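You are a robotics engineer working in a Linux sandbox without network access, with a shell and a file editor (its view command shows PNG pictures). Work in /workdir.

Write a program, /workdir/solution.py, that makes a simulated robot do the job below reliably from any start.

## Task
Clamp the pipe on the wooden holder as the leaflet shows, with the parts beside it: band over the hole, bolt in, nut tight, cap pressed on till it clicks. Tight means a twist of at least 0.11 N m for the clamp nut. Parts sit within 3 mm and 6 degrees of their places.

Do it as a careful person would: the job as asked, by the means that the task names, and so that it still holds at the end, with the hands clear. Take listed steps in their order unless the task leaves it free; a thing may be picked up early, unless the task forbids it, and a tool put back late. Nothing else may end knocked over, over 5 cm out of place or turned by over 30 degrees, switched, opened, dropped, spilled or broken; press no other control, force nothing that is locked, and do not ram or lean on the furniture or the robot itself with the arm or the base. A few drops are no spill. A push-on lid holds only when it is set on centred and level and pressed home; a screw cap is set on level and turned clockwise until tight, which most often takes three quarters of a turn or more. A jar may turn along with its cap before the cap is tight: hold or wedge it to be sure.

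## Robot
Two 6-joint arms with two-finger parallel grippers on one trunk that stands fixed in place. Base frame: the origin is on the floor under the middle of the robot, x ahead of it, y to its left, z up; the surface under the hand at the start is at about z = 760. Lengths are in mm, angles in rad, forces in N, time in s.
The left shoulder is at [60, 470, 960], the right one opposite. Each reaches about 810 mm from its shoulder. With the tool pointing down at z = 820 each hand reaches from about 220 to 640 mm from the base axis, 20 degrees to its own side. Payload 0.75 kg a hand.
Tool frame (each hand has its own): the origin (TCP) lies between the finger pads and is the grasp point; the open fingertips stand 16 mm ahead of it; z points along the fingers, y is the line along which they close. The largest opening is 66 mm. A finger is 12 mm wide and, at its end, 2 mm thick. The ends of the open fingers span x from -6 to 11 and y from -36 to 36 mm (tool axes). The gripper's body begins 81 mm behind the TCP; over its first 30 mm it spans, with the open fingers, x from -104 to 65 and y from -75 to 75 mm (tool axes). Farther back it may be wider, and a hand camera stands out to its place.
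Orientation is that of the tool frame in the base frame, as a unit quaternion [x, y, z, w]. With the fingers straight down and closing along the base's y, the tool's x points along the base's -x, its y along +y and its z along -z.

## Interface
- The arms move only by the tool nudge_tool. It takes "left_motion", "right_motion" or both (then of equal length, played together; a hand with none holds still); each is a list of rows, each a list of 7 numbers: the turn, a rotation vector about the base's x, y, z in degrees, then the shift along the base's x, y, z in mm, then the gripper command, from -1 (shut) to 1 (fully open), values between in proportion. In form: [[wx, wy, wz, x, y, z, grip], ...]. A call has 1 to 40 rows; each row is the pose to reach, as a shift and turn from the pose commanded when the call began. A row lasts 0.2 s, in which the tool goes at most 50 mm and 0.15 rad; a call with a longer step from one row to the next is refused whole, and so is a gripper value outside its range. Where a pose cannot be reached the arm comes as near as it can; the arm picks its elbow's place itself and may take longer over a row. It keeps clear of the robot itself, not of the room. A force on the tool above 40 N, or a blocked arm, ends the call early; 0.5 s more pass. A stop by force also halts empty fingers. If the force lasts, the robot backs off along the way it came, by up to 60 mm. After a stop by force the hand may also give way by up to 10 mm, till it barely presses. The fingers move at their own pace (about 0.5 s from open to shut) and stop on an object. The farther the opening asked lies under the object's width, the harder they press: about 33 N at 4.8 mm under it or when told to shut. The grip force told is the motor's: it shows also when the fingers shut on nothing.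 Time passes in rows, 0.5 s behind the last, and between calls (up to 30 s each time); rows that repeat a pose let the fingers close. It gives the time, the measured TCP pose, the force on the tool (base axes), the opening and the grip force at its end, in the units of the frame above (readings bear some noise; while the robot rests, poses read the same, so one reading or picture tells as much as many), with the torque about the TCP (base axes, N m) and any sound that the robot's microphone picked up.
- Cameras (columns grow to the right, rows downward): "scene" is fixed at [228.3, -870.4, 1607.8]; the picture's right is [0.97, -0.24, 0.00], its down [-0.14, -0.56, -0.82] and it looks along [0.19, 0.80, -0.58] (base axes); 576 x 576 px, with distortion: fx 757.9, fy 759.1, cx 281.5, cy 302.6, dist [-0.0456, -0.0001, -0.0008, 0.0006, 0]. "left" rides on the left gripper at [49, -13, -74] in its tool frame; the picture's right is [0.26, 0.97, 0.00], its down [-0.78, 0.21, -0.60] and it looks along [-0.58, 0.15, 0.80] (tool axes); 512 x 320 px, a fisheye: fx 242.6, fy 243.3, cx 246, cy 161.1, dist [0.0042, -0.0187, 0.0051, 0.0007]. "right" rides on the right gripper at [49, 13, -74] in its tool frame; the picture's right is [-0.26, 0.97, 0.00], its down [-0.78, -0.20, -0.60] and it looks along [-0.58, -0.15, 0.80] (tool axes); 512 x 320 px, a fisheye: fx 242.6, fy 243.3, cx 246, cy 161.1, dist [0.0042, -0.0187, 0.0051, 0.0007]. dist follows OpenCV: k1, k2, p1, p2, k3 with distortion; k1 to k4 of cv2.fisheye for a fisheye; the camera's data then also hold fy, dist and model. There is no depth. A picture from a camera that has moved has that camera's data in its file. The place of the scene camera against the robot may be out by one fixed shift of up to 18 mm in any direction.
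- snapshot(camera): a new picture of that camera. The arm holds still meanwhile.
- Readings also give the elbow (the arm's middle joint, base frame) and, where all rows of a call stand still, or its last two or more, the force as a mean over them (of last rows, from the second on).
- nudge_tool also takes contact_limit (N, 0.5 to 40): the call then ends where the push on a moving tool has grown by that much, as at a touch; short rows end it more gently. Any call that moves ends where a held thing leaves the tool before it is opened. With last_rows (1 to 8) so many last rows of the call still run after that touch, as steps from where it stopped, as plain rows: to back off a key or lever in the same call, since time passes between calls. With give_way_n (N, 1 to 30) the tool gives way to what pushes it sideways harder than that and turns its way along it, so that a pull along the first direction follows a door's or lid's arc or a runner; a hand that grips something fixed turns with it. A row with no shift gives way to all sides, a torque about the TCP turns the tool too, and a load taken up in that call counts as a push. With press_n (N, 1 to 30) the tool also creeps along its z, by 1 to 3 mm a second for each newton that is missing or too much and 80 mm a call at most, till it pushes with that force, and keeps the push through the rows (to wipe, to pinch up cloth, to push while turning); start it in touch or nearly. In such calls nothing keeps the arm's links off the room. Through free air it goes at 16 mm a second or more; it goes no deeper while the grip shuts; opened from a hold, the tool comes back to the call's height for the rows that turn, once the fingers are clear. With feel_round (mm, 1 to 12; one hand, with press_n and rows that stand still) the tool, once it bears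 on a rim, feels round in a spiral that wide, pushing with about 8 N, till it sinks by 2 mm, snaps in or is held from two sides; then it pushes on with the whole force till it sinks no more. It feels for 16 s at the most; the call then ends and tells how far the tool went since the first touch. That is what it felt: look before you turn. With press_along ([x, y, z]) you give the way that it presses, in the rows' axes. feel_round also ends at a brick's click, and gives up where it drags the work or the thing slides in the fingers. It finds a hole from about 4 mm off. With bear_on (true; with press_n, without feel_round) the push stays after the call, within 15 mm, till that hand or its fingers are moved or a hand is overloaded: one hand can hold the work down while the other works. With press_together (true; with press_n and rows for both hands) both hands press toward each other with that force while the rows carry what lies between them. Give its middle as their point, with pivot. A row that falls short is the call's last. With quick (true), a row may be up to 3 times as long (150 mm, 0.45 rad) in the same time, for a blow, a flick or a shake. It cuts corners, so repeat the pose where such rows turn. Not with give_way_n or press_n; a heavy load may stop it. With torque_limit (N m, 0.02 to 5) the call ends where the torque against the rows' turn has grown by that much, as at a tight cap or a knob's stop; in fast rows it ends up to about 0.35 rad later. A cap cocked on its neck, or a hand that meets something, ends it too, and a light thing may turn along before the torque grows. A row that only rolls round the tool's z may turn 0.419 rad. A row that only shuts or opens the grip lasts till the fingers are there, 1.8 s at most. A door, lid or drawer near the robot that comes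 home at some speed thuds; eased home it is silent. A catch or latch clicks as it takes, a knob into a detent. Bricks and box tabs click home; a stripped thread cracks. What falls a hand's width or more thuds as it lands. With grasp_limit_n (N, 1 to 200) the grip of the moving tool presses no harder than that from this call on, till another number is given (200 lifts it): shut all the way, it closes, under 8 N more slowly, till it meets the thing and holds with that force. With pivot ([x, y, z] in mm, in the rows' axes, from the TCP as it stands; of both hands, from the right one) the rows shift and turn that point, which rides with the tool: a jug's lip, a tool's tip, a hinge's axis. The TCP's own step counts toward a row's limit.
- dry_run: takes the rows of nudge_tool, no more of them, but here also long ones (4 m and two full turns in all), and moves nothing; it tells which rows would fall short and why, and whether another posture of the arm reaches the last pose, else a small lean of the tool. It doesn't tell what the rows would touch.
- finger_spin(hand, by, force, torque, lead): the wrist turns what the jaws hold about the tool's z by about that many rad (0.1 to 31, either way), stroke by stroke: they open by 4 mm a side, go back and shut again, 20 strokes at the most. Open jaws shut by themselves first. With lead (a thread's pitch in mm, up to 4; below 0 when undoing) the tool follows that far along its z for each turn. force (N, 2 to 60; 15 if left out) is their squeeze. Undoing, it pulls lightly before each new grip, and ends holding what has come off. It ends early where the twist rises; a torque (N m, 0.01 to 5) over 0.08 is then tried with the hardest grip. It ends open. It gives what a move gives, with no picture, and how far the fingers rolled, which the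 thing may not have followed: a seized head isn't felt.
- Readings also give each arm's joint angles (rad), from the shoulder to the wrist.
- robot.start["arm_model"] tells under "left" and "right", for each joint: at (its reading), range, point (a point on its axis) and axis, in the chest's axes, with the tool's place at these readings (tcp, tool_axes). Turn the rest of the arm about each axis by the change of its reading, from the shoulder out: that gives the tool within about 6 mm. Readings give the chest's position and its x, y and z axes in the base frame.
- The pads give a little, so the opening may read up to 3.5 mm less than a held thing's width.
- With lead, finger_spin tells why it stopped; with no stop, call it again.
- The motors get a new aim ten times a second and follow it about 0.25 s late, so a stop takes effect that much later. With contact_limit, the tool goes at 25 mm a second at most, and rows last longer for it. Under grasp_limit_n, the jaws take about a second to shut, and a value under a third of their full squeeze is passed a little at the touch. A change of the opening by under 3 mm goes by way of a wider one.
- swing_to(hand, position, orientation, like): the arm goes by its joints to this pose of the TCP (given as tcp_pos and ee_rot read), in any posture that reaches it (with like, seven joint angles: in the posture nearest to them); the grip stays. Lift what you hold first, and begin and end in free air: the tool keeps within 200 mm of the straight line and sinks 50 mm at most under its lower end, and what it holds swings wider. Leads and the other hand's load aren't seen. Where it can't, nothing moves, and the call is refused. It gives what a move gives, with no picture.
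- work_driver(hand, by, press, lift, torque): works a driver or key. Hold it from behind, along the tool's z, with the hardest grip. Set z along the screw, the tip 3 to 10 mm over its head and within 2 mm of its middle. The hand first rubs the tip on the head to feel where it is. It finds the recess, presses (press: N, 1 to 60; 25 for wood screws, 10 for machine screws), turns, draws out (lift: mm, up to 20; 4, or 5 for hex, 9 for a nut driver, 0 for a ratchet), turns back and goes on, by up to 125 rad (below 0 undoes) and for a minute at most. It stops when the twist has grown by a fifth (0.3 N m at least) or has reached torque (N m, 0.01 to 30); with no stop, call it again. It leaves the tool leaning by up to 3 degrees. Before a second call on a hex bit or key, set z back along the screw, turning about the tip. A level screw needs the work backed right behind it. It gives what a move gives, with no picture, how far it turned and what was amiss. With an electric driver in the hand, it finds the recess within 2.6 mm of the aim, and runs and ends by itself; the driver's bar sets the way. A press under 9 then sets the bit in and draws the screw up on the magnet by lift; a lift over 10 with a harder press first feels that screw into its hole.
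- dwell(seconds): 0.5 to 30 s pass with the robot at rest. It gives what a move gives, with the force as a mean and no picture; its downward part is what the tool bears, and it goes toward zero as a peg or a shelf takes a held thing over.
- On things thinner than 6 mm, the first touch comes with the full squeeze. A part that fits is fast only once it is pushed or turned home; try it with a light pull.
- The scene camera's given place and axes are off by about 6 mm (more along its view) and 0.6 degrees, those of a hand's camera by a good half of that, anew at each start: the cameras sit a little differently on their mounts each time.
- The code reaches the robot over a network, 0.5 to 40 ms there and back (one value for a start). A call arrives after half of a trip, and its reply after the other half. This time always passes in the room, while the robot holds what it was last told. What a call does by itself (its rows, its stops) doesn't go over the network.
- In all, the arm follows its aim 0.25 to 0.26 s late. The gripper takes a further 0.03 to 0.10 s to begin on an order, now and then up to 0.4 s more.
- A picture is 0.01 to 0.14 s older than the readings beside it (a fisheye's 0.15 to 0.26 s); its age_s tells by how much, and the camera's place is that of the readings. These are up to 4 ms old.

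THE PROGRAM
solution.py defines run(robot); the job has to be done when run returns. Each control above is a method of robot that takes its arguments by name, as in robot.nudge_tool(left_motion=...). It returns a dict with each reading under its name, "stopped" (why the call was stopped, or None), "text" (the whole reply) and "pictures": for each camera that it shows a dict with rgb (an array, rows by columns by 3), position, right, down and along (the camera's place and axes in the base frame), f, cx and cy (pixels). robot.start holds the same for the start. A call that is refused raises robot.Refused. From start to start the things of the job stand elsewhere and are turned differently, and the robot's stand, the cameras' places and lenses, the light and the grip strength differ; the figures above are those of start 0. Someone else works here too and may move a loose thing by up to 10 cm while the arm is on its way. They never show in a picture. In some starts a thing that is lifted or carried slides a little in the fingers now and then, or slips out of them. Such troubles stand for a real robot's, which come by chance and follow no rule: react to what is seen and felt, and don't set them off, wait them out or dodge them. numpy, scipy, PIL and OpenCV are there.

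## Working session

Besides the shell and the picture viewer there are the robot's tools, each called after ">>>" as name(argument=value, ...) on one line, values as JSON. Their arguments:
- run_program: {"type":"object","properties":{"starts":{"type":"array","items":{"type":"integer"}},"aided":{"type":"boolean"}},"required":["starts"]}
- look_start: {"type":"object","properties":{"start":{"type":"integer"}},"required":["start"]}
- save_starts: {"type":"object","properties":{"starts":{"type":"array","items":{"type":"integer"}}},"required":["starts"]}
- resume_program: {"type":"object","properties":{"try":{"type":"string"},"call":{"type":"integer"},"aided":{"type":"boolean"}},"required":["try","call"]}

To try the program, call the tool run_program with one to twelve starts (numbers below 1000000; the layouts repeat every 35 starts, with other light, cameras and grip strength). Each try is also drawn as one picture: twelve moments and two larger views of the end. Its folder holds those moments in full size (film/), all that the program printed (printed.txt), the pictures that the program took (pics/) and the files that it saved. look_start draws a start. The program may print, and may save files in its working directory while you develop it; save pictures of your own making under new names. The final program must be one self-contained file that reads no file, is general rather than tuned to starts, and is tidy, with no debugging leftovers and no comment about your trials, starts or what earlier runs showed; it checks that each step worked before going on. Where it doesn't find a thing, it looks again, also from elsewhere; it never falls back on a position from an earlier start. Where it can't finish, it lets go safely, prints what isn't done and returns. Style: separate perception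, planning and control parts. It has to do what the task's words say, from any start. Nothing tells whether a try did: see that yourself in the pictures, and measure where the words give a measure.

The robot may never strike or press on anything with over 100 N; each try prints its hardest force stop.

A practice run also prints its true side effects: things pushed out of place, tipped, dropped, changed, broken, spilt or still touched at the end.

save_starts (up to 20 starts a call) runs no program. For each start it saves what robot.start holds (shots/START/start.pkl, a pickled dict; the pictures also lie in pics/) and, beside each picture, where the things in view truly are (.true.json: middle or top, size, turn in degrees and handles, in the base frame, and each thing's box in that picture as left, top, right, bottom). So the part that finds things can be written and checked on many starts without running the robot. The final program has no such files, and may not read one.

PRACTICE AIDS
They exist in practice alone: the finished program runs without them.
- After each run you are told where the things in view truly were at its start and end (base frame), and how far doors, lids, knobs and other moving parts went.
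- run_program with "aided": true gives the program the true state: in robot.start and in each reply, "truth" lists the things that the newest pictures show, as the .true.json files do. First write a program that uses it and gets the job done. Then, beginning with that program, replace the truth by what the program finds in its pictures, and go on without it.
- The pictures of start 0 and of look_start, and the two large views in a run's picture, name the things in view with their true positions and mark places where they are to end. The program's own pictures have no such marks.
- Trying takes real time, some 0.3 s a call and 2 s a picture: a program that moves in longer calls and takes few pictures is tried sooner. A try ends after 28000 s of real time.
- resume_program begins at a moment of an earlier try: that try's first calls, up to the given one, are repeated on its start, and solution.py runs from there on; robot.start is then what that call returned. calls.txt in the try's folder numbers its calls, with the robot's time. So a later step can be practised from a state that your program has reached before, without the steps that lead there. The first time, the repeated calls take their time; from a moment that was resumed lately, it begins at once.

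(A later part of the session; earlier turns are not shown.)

```bash
cd /workdir && ls -la . src && cat build.py && wc -l src/*.py hooks.py
```

```text
.:
total 244
drwxr-xr-x  9 agent agent   4096 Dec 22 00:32 .
drwxr-xr-x 22 root  root    4096 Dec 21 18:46 ..
drwxr-xr-x  2 agent agent   4096 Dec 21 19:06 __pycache__
-rw-r--r--  1 agent agent    226 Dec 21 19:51 build.py
-rw-r--r--  1 agent agent   4028 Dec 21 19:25 dev.py
-rw-r--r--  1 agent agent    959 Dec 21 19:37 holder_true.json
-rw-r--r--  1 agent agent   7304 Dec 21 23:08 hooks.py
-rw-r--r--  1 agent agent   1916 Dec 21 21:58 leaflet_true.json
-rw-r--r--  1 agent agent   3898 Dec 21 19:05 lib0.py
-rw-r--r--  1 agent agent    688 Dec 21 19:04 mont.py
drwxr-xr-x  2 agent agent   4096 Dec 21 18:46 pics
-rwxr-xr-x  1 agent agent     87 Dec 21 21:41 py
drwxr-xr-x 69 agent agent   4096 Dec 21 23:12 runs
drwxr-xr-x 36 agent agent   4096 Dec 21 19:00 shots
-rw-r--r--  1 agent agent   1477 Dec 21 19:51 show.py
-rw-r--r--  1 agent agent 117128 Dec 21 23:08 solution.py
drwxr-xr-x  2 agent agent   4096 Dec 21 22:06 src
drwxr-xr-x  3 agent agent   4096 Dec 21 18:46 start0
-rwxr-xr-x  1 agent agent    249 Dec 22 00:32 tl.sh
drwxr-xr-x  5 agent agent   4096 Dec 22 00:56 tmp
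-rw-r--r--  1 agent agent    884 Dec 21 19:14 vis0.py
-rw-r--r--  1 agent agent   3547 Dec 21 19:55 x1.py
-rw-r--r--  1 agent agent   1151 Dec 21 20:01 x2.py
-rw-r--r--  1 agent agent   2056 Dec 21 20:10 x3.py
-rw-r--r--  1 agent agent   1782 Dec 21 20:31 x4.py
-rw-r--r--  1 agent agent   2254 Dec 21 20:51 x5.py
-rw-r--r--  1 agent agent   3690 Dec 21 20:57 x6.py
-rw-r--r--  1 agent agent   7825 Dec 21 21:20 x7.py
-rw-r--r--  1 agent agent    178 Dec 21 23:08 x8.py

src:
total 152
drwxr-xr-x 2 agent agent  4096 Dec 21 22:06 .
drwxr-xr-x 9 agent agent  4096 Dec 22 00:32 ..
-rw-r--r-- 1 agent agent  2584 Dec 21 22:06 a_geometry.py
-rw-r--r-- 1 agent agent 19263 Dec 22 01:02 b_fit.py
-rw-r--r-- 1 agent agent  7629 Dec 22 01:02 c_models.py
-rw-r--r-- 1 agent agent  2795 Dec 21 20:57 d_kinematics.py
-rw-r--r-- 1 agent agent  5007 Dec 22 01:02 e_belief.py
-rw-r--r-- 1 agent agent 10611 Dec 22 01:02 f_eyes.py
-rw-r--r-- 1 agent agent  7178 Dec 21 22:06 g_search.py
-rw-r--r-- 1 agent agent  8539 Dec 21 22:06 h_plan.py
-rw-r--r-- 1 agent agent 10786 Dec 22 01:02 i_grasp.py
-rw-r--r-- 1 agent agent 10096 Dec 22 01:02 k_control.py
-rw-r--r-- 1 agent agent  5223 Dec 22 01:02 m_handling.py
-rw-r--r-- 1 agent agent  6012 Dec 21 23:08 m_scout.py
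-rw-r--r-- 1 agent agent  4337 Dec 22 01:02 m_spanner.py
-rw-r--r-- 1 agent agent 17717 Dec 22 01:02 n_job.py
import glob,sys
src=''.join(open(f).read() for f in sorted(glob.glob('/workdir/src/[a-z]_*.py')))
for f in sys.argv[1:]: src+='\n\n'+open(f).read()
open('/workdir/solution.py','w').write(src)
compile(src,'solution.py','exec')
   102 src/a_geometry.py
   404 src/b_fit.py
   165 src/c_models.py
    61 src/d_kinematics.py
   113 src/e_belief.py
   206 src/f_eyes.py
   133 src/g_search.py
   155 src/h_plan.py
   203 src/i_grasp.py
   217 src/k_control.py
   126 src/m_handling.py
   126 src/m_scout.py
    97 src/m_spanner.py
   432 src/n_job.py
    97 hooks.py
  2637 total
```

```bash
cd /workdir && cat src/a_geometry.py src/b_fit.py
```

```text
"""Clamp the pipe on the wooden holder: band over the hole, bolt in, nut tight, cap on.

The program has five parts: geometry, perception, planning, control and the job itself.
Lengths are in mm and angles in rad unless a name says degrees; poses are 4 x 4 matrices.
"""
import itertools

import cv2
import numpy as np
from scipy.spatial import ConvexHull
from scipy.spatial.transform import Rotation

# ======================================================================================
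# Geometry
# ======================================================================================

X, Y, Z = np.eye(3)
DEG = np.pi / 180


def unit(v):
    v = np.asarray(v, float)
    return v / (np.linalg.norm(v, axis=-1, keepdims=True) + 1e-12)


def turn(rotvec):
    return cv2.Rodrigues(np.asarray(rotvec, float))[0]


def rotvec_of(rot):
    return Rotation.from_matrix(rot).as_rotvec()


def pose(pos=(0, 0, 0), rot=None):
    t = np.eye(4)
    t[:3, 3] = pos
    if rot is not None:
        t[:3, :3] = rot
    return t


def spin(axis, angle):
    return pose(rot=turn(np.asarray(axis, float) * angle))


def inverse(t):
    return pose(-t[:3, :3].T @ t[:3, 3], t[:3, :3].T)


def apply(t, points):
    return np.asarray(points, float) @ t[:3, :3].T + t[:3, 3]


def twist_pose(d):
    """The pose of a small motion given as (shift, rotation vector)."""
    return pose(d[:3], turn(d[3:]))


def twist_of(t):
    return np.r_[t[:3, 3], rotvec_of(t[:3, :3])]


def skew(v):
    return np.array([[0, -v[2], v[1]], [v[2], 0, -v[0]], [-v[1], v[0], 0]])


def adjoint(t):
    """Carries a small motion from the frame t into the frame that t is given in."""
    rot = t[:3, :3]
    return np.block([[rot, skew(t[:3, 3]) @ rot], [np.zeros((3, 3)), rot]])


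def spread(shift, degrees):
    """Covariance of a pose from its standard deviations in mm and degrees."""
    return np.diag(np.r_[np.ones(3) * shift, np.ones(3) * DEG * degrees] ** 2)


def carried(t, cov):
    a = adjoint(t)
    return a @ cov @ a.T


def wrap(angle, period=2 * np.pi):
    return (angle + period / 2) % period - period / 2


def yaw_of(t):
    return np.arctan2(t[1, 0] - t[0, 1], t[0, 0] + t[1, 1])


def frame_along(axis):
    """A rotation whose z is the given axis."""
    z = unit(axis)
    x = unit(np.cross(Y if abs(z[1]) < 0.9 else -Z, z))
    return np.array([x, np.cross(z, x), z]).T


def slerp(a, b, s):
    """The pose at the share s of the straight way from a to b."""
    rot = turn(s * rotvec_of(b[:3, :3] @ a[:3, :3].T)) @ a[:3, :3]
    return pose(a[:3, 3] + s * (b[:3, 3] - a[:3, 3]), rot)


# ======================================================================================
# Perception: solids, pictures, and the fit of a solid's edges to a picture
# ======================================================================================

PLAIN, PALE, DARK = 0, 1, 2   # an edge's inner side: anything, greyer than wood, darker


def along_line(a, b, step):
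    n = max(1, int(round(np.linalg.norm(b - a) / step)))
    return a + np.outer((np.arange(n) + 0.5) / n, b - a), np.tile(unit(b - a), (n, 1))


class Hull:
    """A convex solid round some points, which only hides other things."""

    weight = 0

    def __init__(self, points):
        planes = np.unique(ConvexHull(points).equations.round(4), axis=0)
        self.normals, self.offsets = planes[:, :3], -planes[:, 3]

    def hides(self, points, eye, margin):
        start = points @ self.normals.T - self.offsets - margin
        rate = (eye - points) @ self.normals.T
        at = -start / np.where(np.abs(rate) < 1e-9, 1e-9, rate)
        enter = np.where(rate < 0, at, 0).max(1)
        leave = np.where(rate >= 0, at, 1).min(1)
        return np.maximum(enter, 0) < np.minimum(leave, 1)


class Prism(Hull):
    """A convex outline in x, y drawn out from z0 to z1, and set at a pose."""

    def __init__(self, outline, z0, z1, at=None, kind=PLAIN, step=4.0, weight=1.0, skip=()):
        self.at = np.eye(4) if at is None else at
        self.kind, self.weight = kind, weight
        outline = np.asarray(outline, float)
        n = len(outline)
        low, high = (apply(self.at, np.c_[outline, np.full(n, z)]) for z in (z0, z1))
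        up = self.at[:3, 2]
        sides = unit(np.cross(np.roll(low, -1, 0) - low, up))
        self.normals = np.vstack([sides, -up, up])
        self.offsets = np.einsum('ij,ij->i', self.normals, np.vstack([low, low[0], high[0]]))
        self.lines = []
        for i in range(n):
            j = (i + 1) % n
            for a, b, faces in ((low[i], low[j], (i, n)), (high[i], high[j], (i, n + 1)),
                                (low[j], high[j], (i, j))):
                if not set(faces) & set(skip):
                    self.lines.append((along_line(a, b, step), faces))

    def edges(self, eye):
        facing = self.normals @ eye > self.offsets
        for (points, tangents), (f, g) in self.lines:
            if facing[f] or facing[g]:
                outward = np.tile(unit(self.normals[f] + self.normals[g]), (len(points), 1))
                outline = facing[f] != facing[g]
                yield points, tangents, outward, self.kind if outline else PLAIN, \
                    self.weight * (1.0 if outline else 0.6)


def box(x, y, z, **style):
    return Prism([(x[0], y[0]), (x[1], y[0]), (x[1], y[1]), (x[0], y[1])], *z, **style)


class Cylinder:
    """A round solid along the z of a pose; rims tells which of its two ends show as edges."""

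    def __init__(self, radius, z0, z1, at=None, kind=PLAIN, step=4.0, weight=1.0,
                 rims=(True, True), sides=True):
        self.at = np.eye(4) if at is None else at
        self.radius, self.ends, self.rims, self.sides = radius, (z0, z1), rims, sides
        self.kind, self.step, self.weight = kind, step, weight

    def edges(self, eye):
        rot, r = self.at[:3, :3], self.radius
        e = apply(inverse(self.at), eye)
        towards, far = np.arctan2(e[1], e[0]), np.hypot(e[0], e[1])
        half = np.arccos(min(1.0, r / far))
        if self.sides and far > r:
            for a in (towards - half, towards + half):
                out = np.array([np.cos(a), np.sin(a), 0])
                points, tangents = along_line(r * out + self.ends[0] * Z,
                                              r * out + self.ends[1] * Z, self.step)
                yield apply(self.at, points), tangents @ rot.T, \
                    np.tile(rot @ out, (len(points), 1)), self.kind, self.weight
        a = np.linspace(0, 2 * np.pi, max(12, int(2 * np.pi * r / self.step)), endpoint=False)
        out = np.c_[np.cos(a), np.sin(a), 0 * a]
        near = np.abs(wrap(a - towards)) < half
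        for z, sign, shown in zip(self.ends, (-1, 1), self.rims):
            facing = sign * (e[2] - z) > 0
            groups = ((~near, True), (near, False)) if facing else ((near, True),)
            for chosen, outline in groups if shown else ():
                o = out[chosen]
                yield apply(self.at, r * o + z * Z), np.cross(Z, o) @ rot.T, \
                    unit(o + sign * Z) @ rot.T, self.kind if outline else PLAIN, \
                    self.weight * (1.0 if outline else 0.6)

    def hides(self, points, eye, margin):
        back = inverse(self.at)
        p = apply(back, points)
        d = apply(back, eye) - p
        a = (d[:, :2] ** 2).sum(1) + 1e-9
        b = (p[:, :2] * d[:, :2]).sum(1)
        root = b * b - a * ((p[:, :2] ** 2).sum(1) - (self.radius + margin) ** 2)
        s = np.sqrt(np.maximum(root, 0))
        dz = np.where(np.abs(d[:, 2]) < 1e-9, 1e-9, d[:, 2])
        t0, t1 = (self.ends[0] - margin - p[:, 2]) / dz, (self.ends[1] + margin - p[:, 2]) / dz
        enter = np.maximum.reduce([(-b - s) / a, np.minimum(t0, t1), 0 * a])
        leave = np.minimum.reduce([(-b + s) / a, np.maximum(t0, t1), 1 + 0 * a])
        return (root > 0) & (enter < leave)


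class Stroke:
    """Edges that hide nothing: lines through corners, with the inner side on their left."""

    def __init__(self, corners, normal, kind=PLAIN, step=2.0, weight=1.0):
        corners, self.normal = np.asarray(corners, float), np.asarray(normal, float)
        parts = [along_line(a, b, step) for a, b in zip(corners, corners[1:])]
        self.points, self.tangents = (np.vstack(p) for p in zip(*parts))
        self.kind, self.weight = kind, weight

    def edges(self, eye):
        yield self.points, self.tangents, np.cross(self.tangents, self.normal), \
            self.kind, self.weight

    def hides(self, points, eye, margin):
        return np.zeros(len(points), bool)


class Edges:
    """The edge points of some solids that an eye sees; others are (pose, solids) in the way."""

    def __init__(self, solids, eye, others=()):
        found = [e for s in solids if s.weight for e in s.edges(eye) if len(e[0])]
        self.points, self.tangents, self.outward = (
            np.vstack([e[i] for e in found]) for i in range(3))
        self.kinds, self.weights = (
            np.concatenate([np.full(len(e[0]), e[i]) for e in found]) for i in (3, 4))
        hidden = np.zeros(len(self.points), bool)
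        for solid in solids:
            hidden |= solid.hides(self.points, eye, -0.25)
        for at, things in others:
            back = inverse(at)
            points, other_eye = apply(back, self.points), apply(back, eye)
            for solid in things:
                hidden |= solid.hides(points, other_eye, -0.8)
        self.keep(~hidden)

    def keep(self, chosen):
        for name in ('points', 'tangents', 'outward', 'kinds', 'weights'):
            setattr(self, name, getattr(self, name)[chosen])


class Picture:
    """A camera's picture with its lens, its colour features and the pixels that can be used."""

    DIRECTIONS = 16

    def __init__(self, data):
        self.rgb = np.asarray(data['rgb'])
        self.focal = np.array([data['f'], data.get('fy', data['f'])])
        self.centre = np.array([data['cx'], data['cy']])
        self.dist = np.asarray(data.get('dist', np.zeros(5)), float)
        self.fisheye = data.get('model') == 'fisheye'
        axes = np.array([data['right'], data['down'], data['along']], float).T
        self.told = pose(data['position'], Rotation.from_matrix(axes).as_matrix())
        smooth = cv2.GaussianBlur(self.rgb.astype(np.float32), (0, 0), 0.6)
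        r, g, b = cv2.split(smooth)
        self.light = np.sqrt((r + g + b) / 765 + 0.01)
        self.grey = (b - (r + g) / 2) / (b + (r + g) / 2 + 30)
        self.features = cv2.merge([self.light, 1.3 * self.grey, (r - g) / (r + g + 30)])
        rows, cols = np.indices(r.shape)
        self.usable = np.ones(r.shape, np.uint8)
        if self.fisheye:
            self.usable[np.hypot(cols - self.centre[0], rows - self.centre[1]) > 256] = 0
        self.usable[[0, 1, -2, -1]] = 0
        self.usable[:, [0, 1, -2, -1]] = 0
        self._maps = {}

    def project(self, p):
        k = self.dist
        if self.fisheye:
            r = np.hypot(p[..., 0], p[..., 1]) + 1e-9
            t = np.arctan2(r, p[..., 2])
            s = t * t
            scale = t * (1 + s * (k[0] + s * (k[1] + s * (k[2] + s * k[3])))) / r
        else:
            depth = np.maximum(p[..., 2], 1e-3)
            s = np.minimum((p[..., 0] ** 2 + p[..., 1] ** 2) / depth ** 2, 1.0)
            scale = (1 + s * (k[0] + s * k[1])) / depth
        return self.centre + self.focal * p[..., :2] * scale[..., None]

    def rays(self, pixels):
        m = (np.asarray(pixels, float) - self.centre) / self.focal
        d = np.linalg.norm(m, axis=-1, keepdims=True) + 1e-12
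        t, k = d, self.dist
        for _ in range(6):
            s = t * t
            t = d / (1 + s * (k[0] + s * (k[1] + self.fisheye * s * (k[2] + s * k[3]))))
        angle = t if self.fisheye else np.arctan(t)
        return np.concatenate([np.sin(angle) * m / d, np.cos(angle)], -1)

    def index(self, pixels):
        h, w = self.usable.shape
        return np.clip(pixels[..., 1] + 0.5, 0, h - 1).astype(np.int32), \
            np.clip(pixels[..., 0] + 0.5, 0, w - 1).astype(np.int32)

    def shows(self, pixels):
        return self.usable[self.index(pixels)] > 0

    def sample(self, image, pixels):
        grid = np.atleast_3d(pixels.astype(np.float32).T).T if pixels.ndim < 3 else \
            pixels.astype(np.float32)
        found = cv2.remap(image, grid.reshape(-1, pixels.shape[-2], 2), None, cv2.INTER_LINEAR,
                          borderMode=cv2.BORDER_REPLICATE)
        return found.reshape(pixels.shape[:-1] + image.shape[2:])

    def forget_maps(self):
        self._maps.clear()

    def edge_maps(self, kind, reach):
        """How much each pixel looks like an edge of this kind, for each outward direction."""
        if (kind, reach) in self._maps:
            return self._maps[kind, reach]
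        maps = np.empty((self.DIRECTIONS,) + self.usable.shape, np.uint8)
        if reach:
            square = np.ones((2 * reach + 1,) * 2, np.uint8)
            for i, m in enumerate(self.edge_maps(kind, 0)):
                maps[i] = cv2.blur(cv2.dilate(m, square), (reach // 2 * 2 + 3,) * 2)
        else:
            gx, gy = ([cv2.Sobel(f, -1, *d, scale=0.25) for f in cv2.split(self.features)]
                      for d in ((1, 0), (0, 1)))
            xx, xy, yy = (sum(p * q for p, q in zip(u, v)) for u, v in ((gx, gx), (gx, gy), (gy, gy)))
            half = self.DIRECTIONS // 2
            ways = [(float(np.cos(a)), float(np.sin(a))) for a in np.arange(half) * np.pi / half]
            sizes = [cv2.sqrt(np.abs(c * c * xx + 2 * c * s * xy + s * s * yy)) for c, s in ways]
            for i, (c, s) in enumerate(ways):
                light, grey = c * gx[0] + s * gy[0], c * gx[1] + s * gy[1]
                across = 0.9 * sizes[(i + half // 2) % half]
                for j, sign in ((i, 1), (i + half, -1)):
                    g = np.maximum(contrast(sizes[i], sign * light, sign * grey, kind) - across, 0)
                    maps[j] = cv2.divide(g, g + 0.06, scale=255, dtype=cv2.CV_8U) * self.usable
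        self._maps[kind, reach] = maps
        return maps


def contrast(size, lighter, greyer, kind):
    """How well a change of the features from inside to outside suits an edge's kind."""
    if kind == PALE:
        return np.maximum(0.6 * size - 0.9 * greyer, 0)
    if kind == DARK:
        return size * (lighter > 0)
    return size


class Fit:
    """Where a thing stands in a camera's frame, and how well the picture bears that out."""

    def __init__(self, at, info, pull, support, count):
        self.at, self.info, self.pull = at, info, pull
        self.support, self.count = support, count
        self.merit = (support - 0.2) * count ** 0.5


def linearise(picture, edges, at):
    """Pixels, outward pixel normals, and how the pixels move with the thing's own motion."""
    rot = at[:3, :3]
    p = apply(at, edges.points)
    pixels = picture.project(p)
    by_shift = np.stack([(picture.project(p + 0.05 * axis) - pixels) / 0.05 for axis in rot.T], -1)
    by_turn = np.cross(edges.points[:, None], by_shift)
    tangent = np.einsum('nij,nj->ni', by_shift, edges.tangents)
    normals = unit(tangent[:, ::-1] * (1, -1))
    outward = np.einsum('nij,nj,ni->n', by_shift, edges.outward, normals)
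    return pixels, normals * np.where(outward < 0, -1, 1)[:, None], \
        np.concatenate([by_shift, by_turn], -1)


def edge_scores(picture, edges, pixels, normals, reach):
    """The mean edge response for each of many placings of the same edge points."""
    bins = np.round(np.arctan2(normals[..., 1], normals[..., 0]) / (2 * np.pi)
                    * picture.DIRECTIONS).astype(int) % picture.DIRECTIONS
    rows, cols = picture.index(pixels)
    flat = rows * picture.usable.shape[1] + cols
    response = np.zeros(flat.shape, np.float32)
    for kind in np.unique(edges.kinds):
        i = edges.kinds == kind
        response[:, i] = picture.edge_maps(kind, reach).take(
            flat[:, i] + bins[i] * picture.usable.size)
    response[picture.usable.take(flat) == 0] = 50 + 6 * reach
    return response @ edges.weights / edges.weights.sum() / 255


def search(picture, solids, at, cov, others=(), tries=2500, keep=3):
    """The few (score, pose) within the given uncertainty that best suit the picture's edges."""
    edges = Edges(solids, inverse(at)[:3, 3], others)
    if len(edges.points) < 4:
        return [(0.0, at)]
    rng = np.random.default_rng(0)
    edges.keep(rng.permutation(len(edges.points))[:160])
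    pixels, normals, motion = linearise(picture, edges, at)
    root = np.linalg.cholesky(cov + 1e-12 * np.eye(6))
    motion = (motion @ root).reshape(-1, 6)
    size = np.sqrt((motion ** 2).sum() / len(pixels))
    guesses = 1.2 * rng.standard_normal((tries, 6))
    guesses[0] = 0
    _, gains, axes = np.linalg.svd(motion / np.sqrt(len(pixels)), full_matrices=False)
    for reach in [r for r in (6, 3) if r < size / 2] + [1, 1]:
        moved = np.float32(pixels + (guesses @ motion.T).reshape(len(guesses), -1, 2))
        scores = edge_scores(picture, edges, moved, normals, reach) - 0.004 * (guesses ** 2).sum(1)
        order = np.argsort(-scores)[:40]
        best = guesses[order]
        width = np.minimum(0.5, 0.6 * reach / gains)
        guesses = np.vstack([best, np.repeat(best, 30, 0)
                             + (rng.standard_normal((1200, 6)) * width) @ axes])
    chosen = []
    for score, guess in zip(scores[order], best):
        if all(np.linalg.norm(gains * (axes @ (guess - c))) > 2.5 for _, c in chosen):
            chosen.append((score, guess))
    return [(score, at @ twist_pose(root @ c)) for score, c in chosen[:keep]]


def edge_candidates(picture, edges, pixels, normals, reach):
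    """Offsets along each normal at which the picture has an edge, and their strengths."""
    steps = np.arange(-reach - 1, reach + 1.01, 0.5)
    line = pixels[:, None] + steps[:, None] * normals[:, None]
    side = (normals[:, ::-1] * (1, -1))[:, None]
    profile = sum(picture.sample(picture.features, line + s * side) for s in (-1, 0, 1)) / 3
    change = profile[:, 3:] - profile[:, :-3]
    strength = np.zeros(change.shape[:2])
    for kind in np.unique(edges.kinds):
        c = change[edges.kinds == kind]
        strength[edges.kinds == kind] = contrast(np.linalg.norm(c, axis=-1), c[..., 0], c[..., 1], kind)
    before, here, after = strength[:, :-2], strength[:, 1:-1], strength[:, 2:]
    peak = (here >= before) & (here > after) & (here > 0.012)
    offsets = steps[2:-3] + 0.25 + 0.25 * (after - before) / np.maximum(
        2 * here - before - after, 1e-6) * peak
    return offsets, peak * here / (here + 0.05)


def refine(picture, solids, at, prior, cov, others=()):
    """Robust least squares of the edge offsets, starting from at and held by the prior."""
    weight_of_prior = np.linalg.inv(cov + 1e-12 * np.eye(6))
    fit = Fit(prior, np.zeros((6, 6)), np.zeros(6), 0.0, 0)
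    for widths in ((2.5, 2.0, 1.5), (1.2, 1.0, 0.8), (0.7, 0.7, 0.7)):
        edges = Edges(solids, inverse(at)[:3, 3], others)
        edges.keep(picture.shows(picture.project(apply(at, edges.points))))
        if len(edges.points) < 6:
            return fit
        pixels, normals, motion = linearise(picture, edges, at)
        rate = np.einsum('ni,nij->nj', normals, motion)
        offsets, strength = edge_candidates(picture, edges, pixels, normals, 5)
        away = twist_of(inverse(prior) @ at)
        step, each = np.zeros(6), np.arange(len(pixels))
        for width in widths:
            miss = offsets - (rate @ step)[:, None]
            belief = strength / (1 + (miss / (1.6 * width)) ** 2) ** 2
            best = belief.argmax(1)
            weights = belief[each, best] * edges.weights / 0.8
            info = rate.T @ (rate * weights[:, None])
            pull = rate.T @ (weights * offsets[each, best])
            step = np.linalg.solve(info + weight_of_prior, pull - weight_of_prior @ away)
        at = at @ twist_pose(step)
        support = belief[each, best] @ edges.weights / edges.weights.sum()
        fit = Fit(at, info, pull - info @ step, support, len(pixels))
    return fit


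def locate(picture, solids, prior, cov, others=(), **how):
    """The best fit of the solids near a prior pose; cov is in the thing's own frame."""
    weight_of_prior = np.linalg.inv(cov + 1e-12 * np.eye(6))

    def merit(fit):
        away = twist_of(inverse(prior) @ fit.at)
        return fit.merit - 0.03 * away @ weight_of_prior @ away

    return max((refine(picture, solids, at, prior, cov, others)
                for _, at in search(picture, solids, prior, cov, others, **how)), key=merit)


def scan(picture, solids, at, shifts, others=()):
    """How well the solids suit a picture at a pose moved by each of some shifts."""
    edges = Edges(solids, inverse(at)[:3, 3], others)
    if len(edges.points) < 4:
        return np.zeros(len(shifts))
    pixels = np.float32(picture.project(apply(at, edges.points) + shifts[:, None]))
    scores = edge_scores(picture, edges, pixels, linearise(picture, edges, at)[1], 1)
    return (scores - 0.35) * edges.weights.sum() ** 0.5


def seen_from(at, others):
    """The (pose, solids) of other things, carried into the frame of a thing at this pose."""
    return [(inverse(at) @ place, solids) for place, solids in others]


def best_fits(picture, solids, guesses, cov, others=(), keep=2):
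    """Fits from the most promising of many guessed poses, best first; others as the camera has them."""
    found = sorted((search(picture, solids, at, cov, seen_from(at, others), 1500, 1)[0] for at in guesses),
                   key=lambda f: -f[0])
    fits = [locate(picture, solids, at, cov / 16 + spread(0.5, 0.5), seen_from(at, others), tries=500, keep=1)
            for _, at in found[:keep]]
    return sorted(fits, key=lambda fit: -fit.merit)
```

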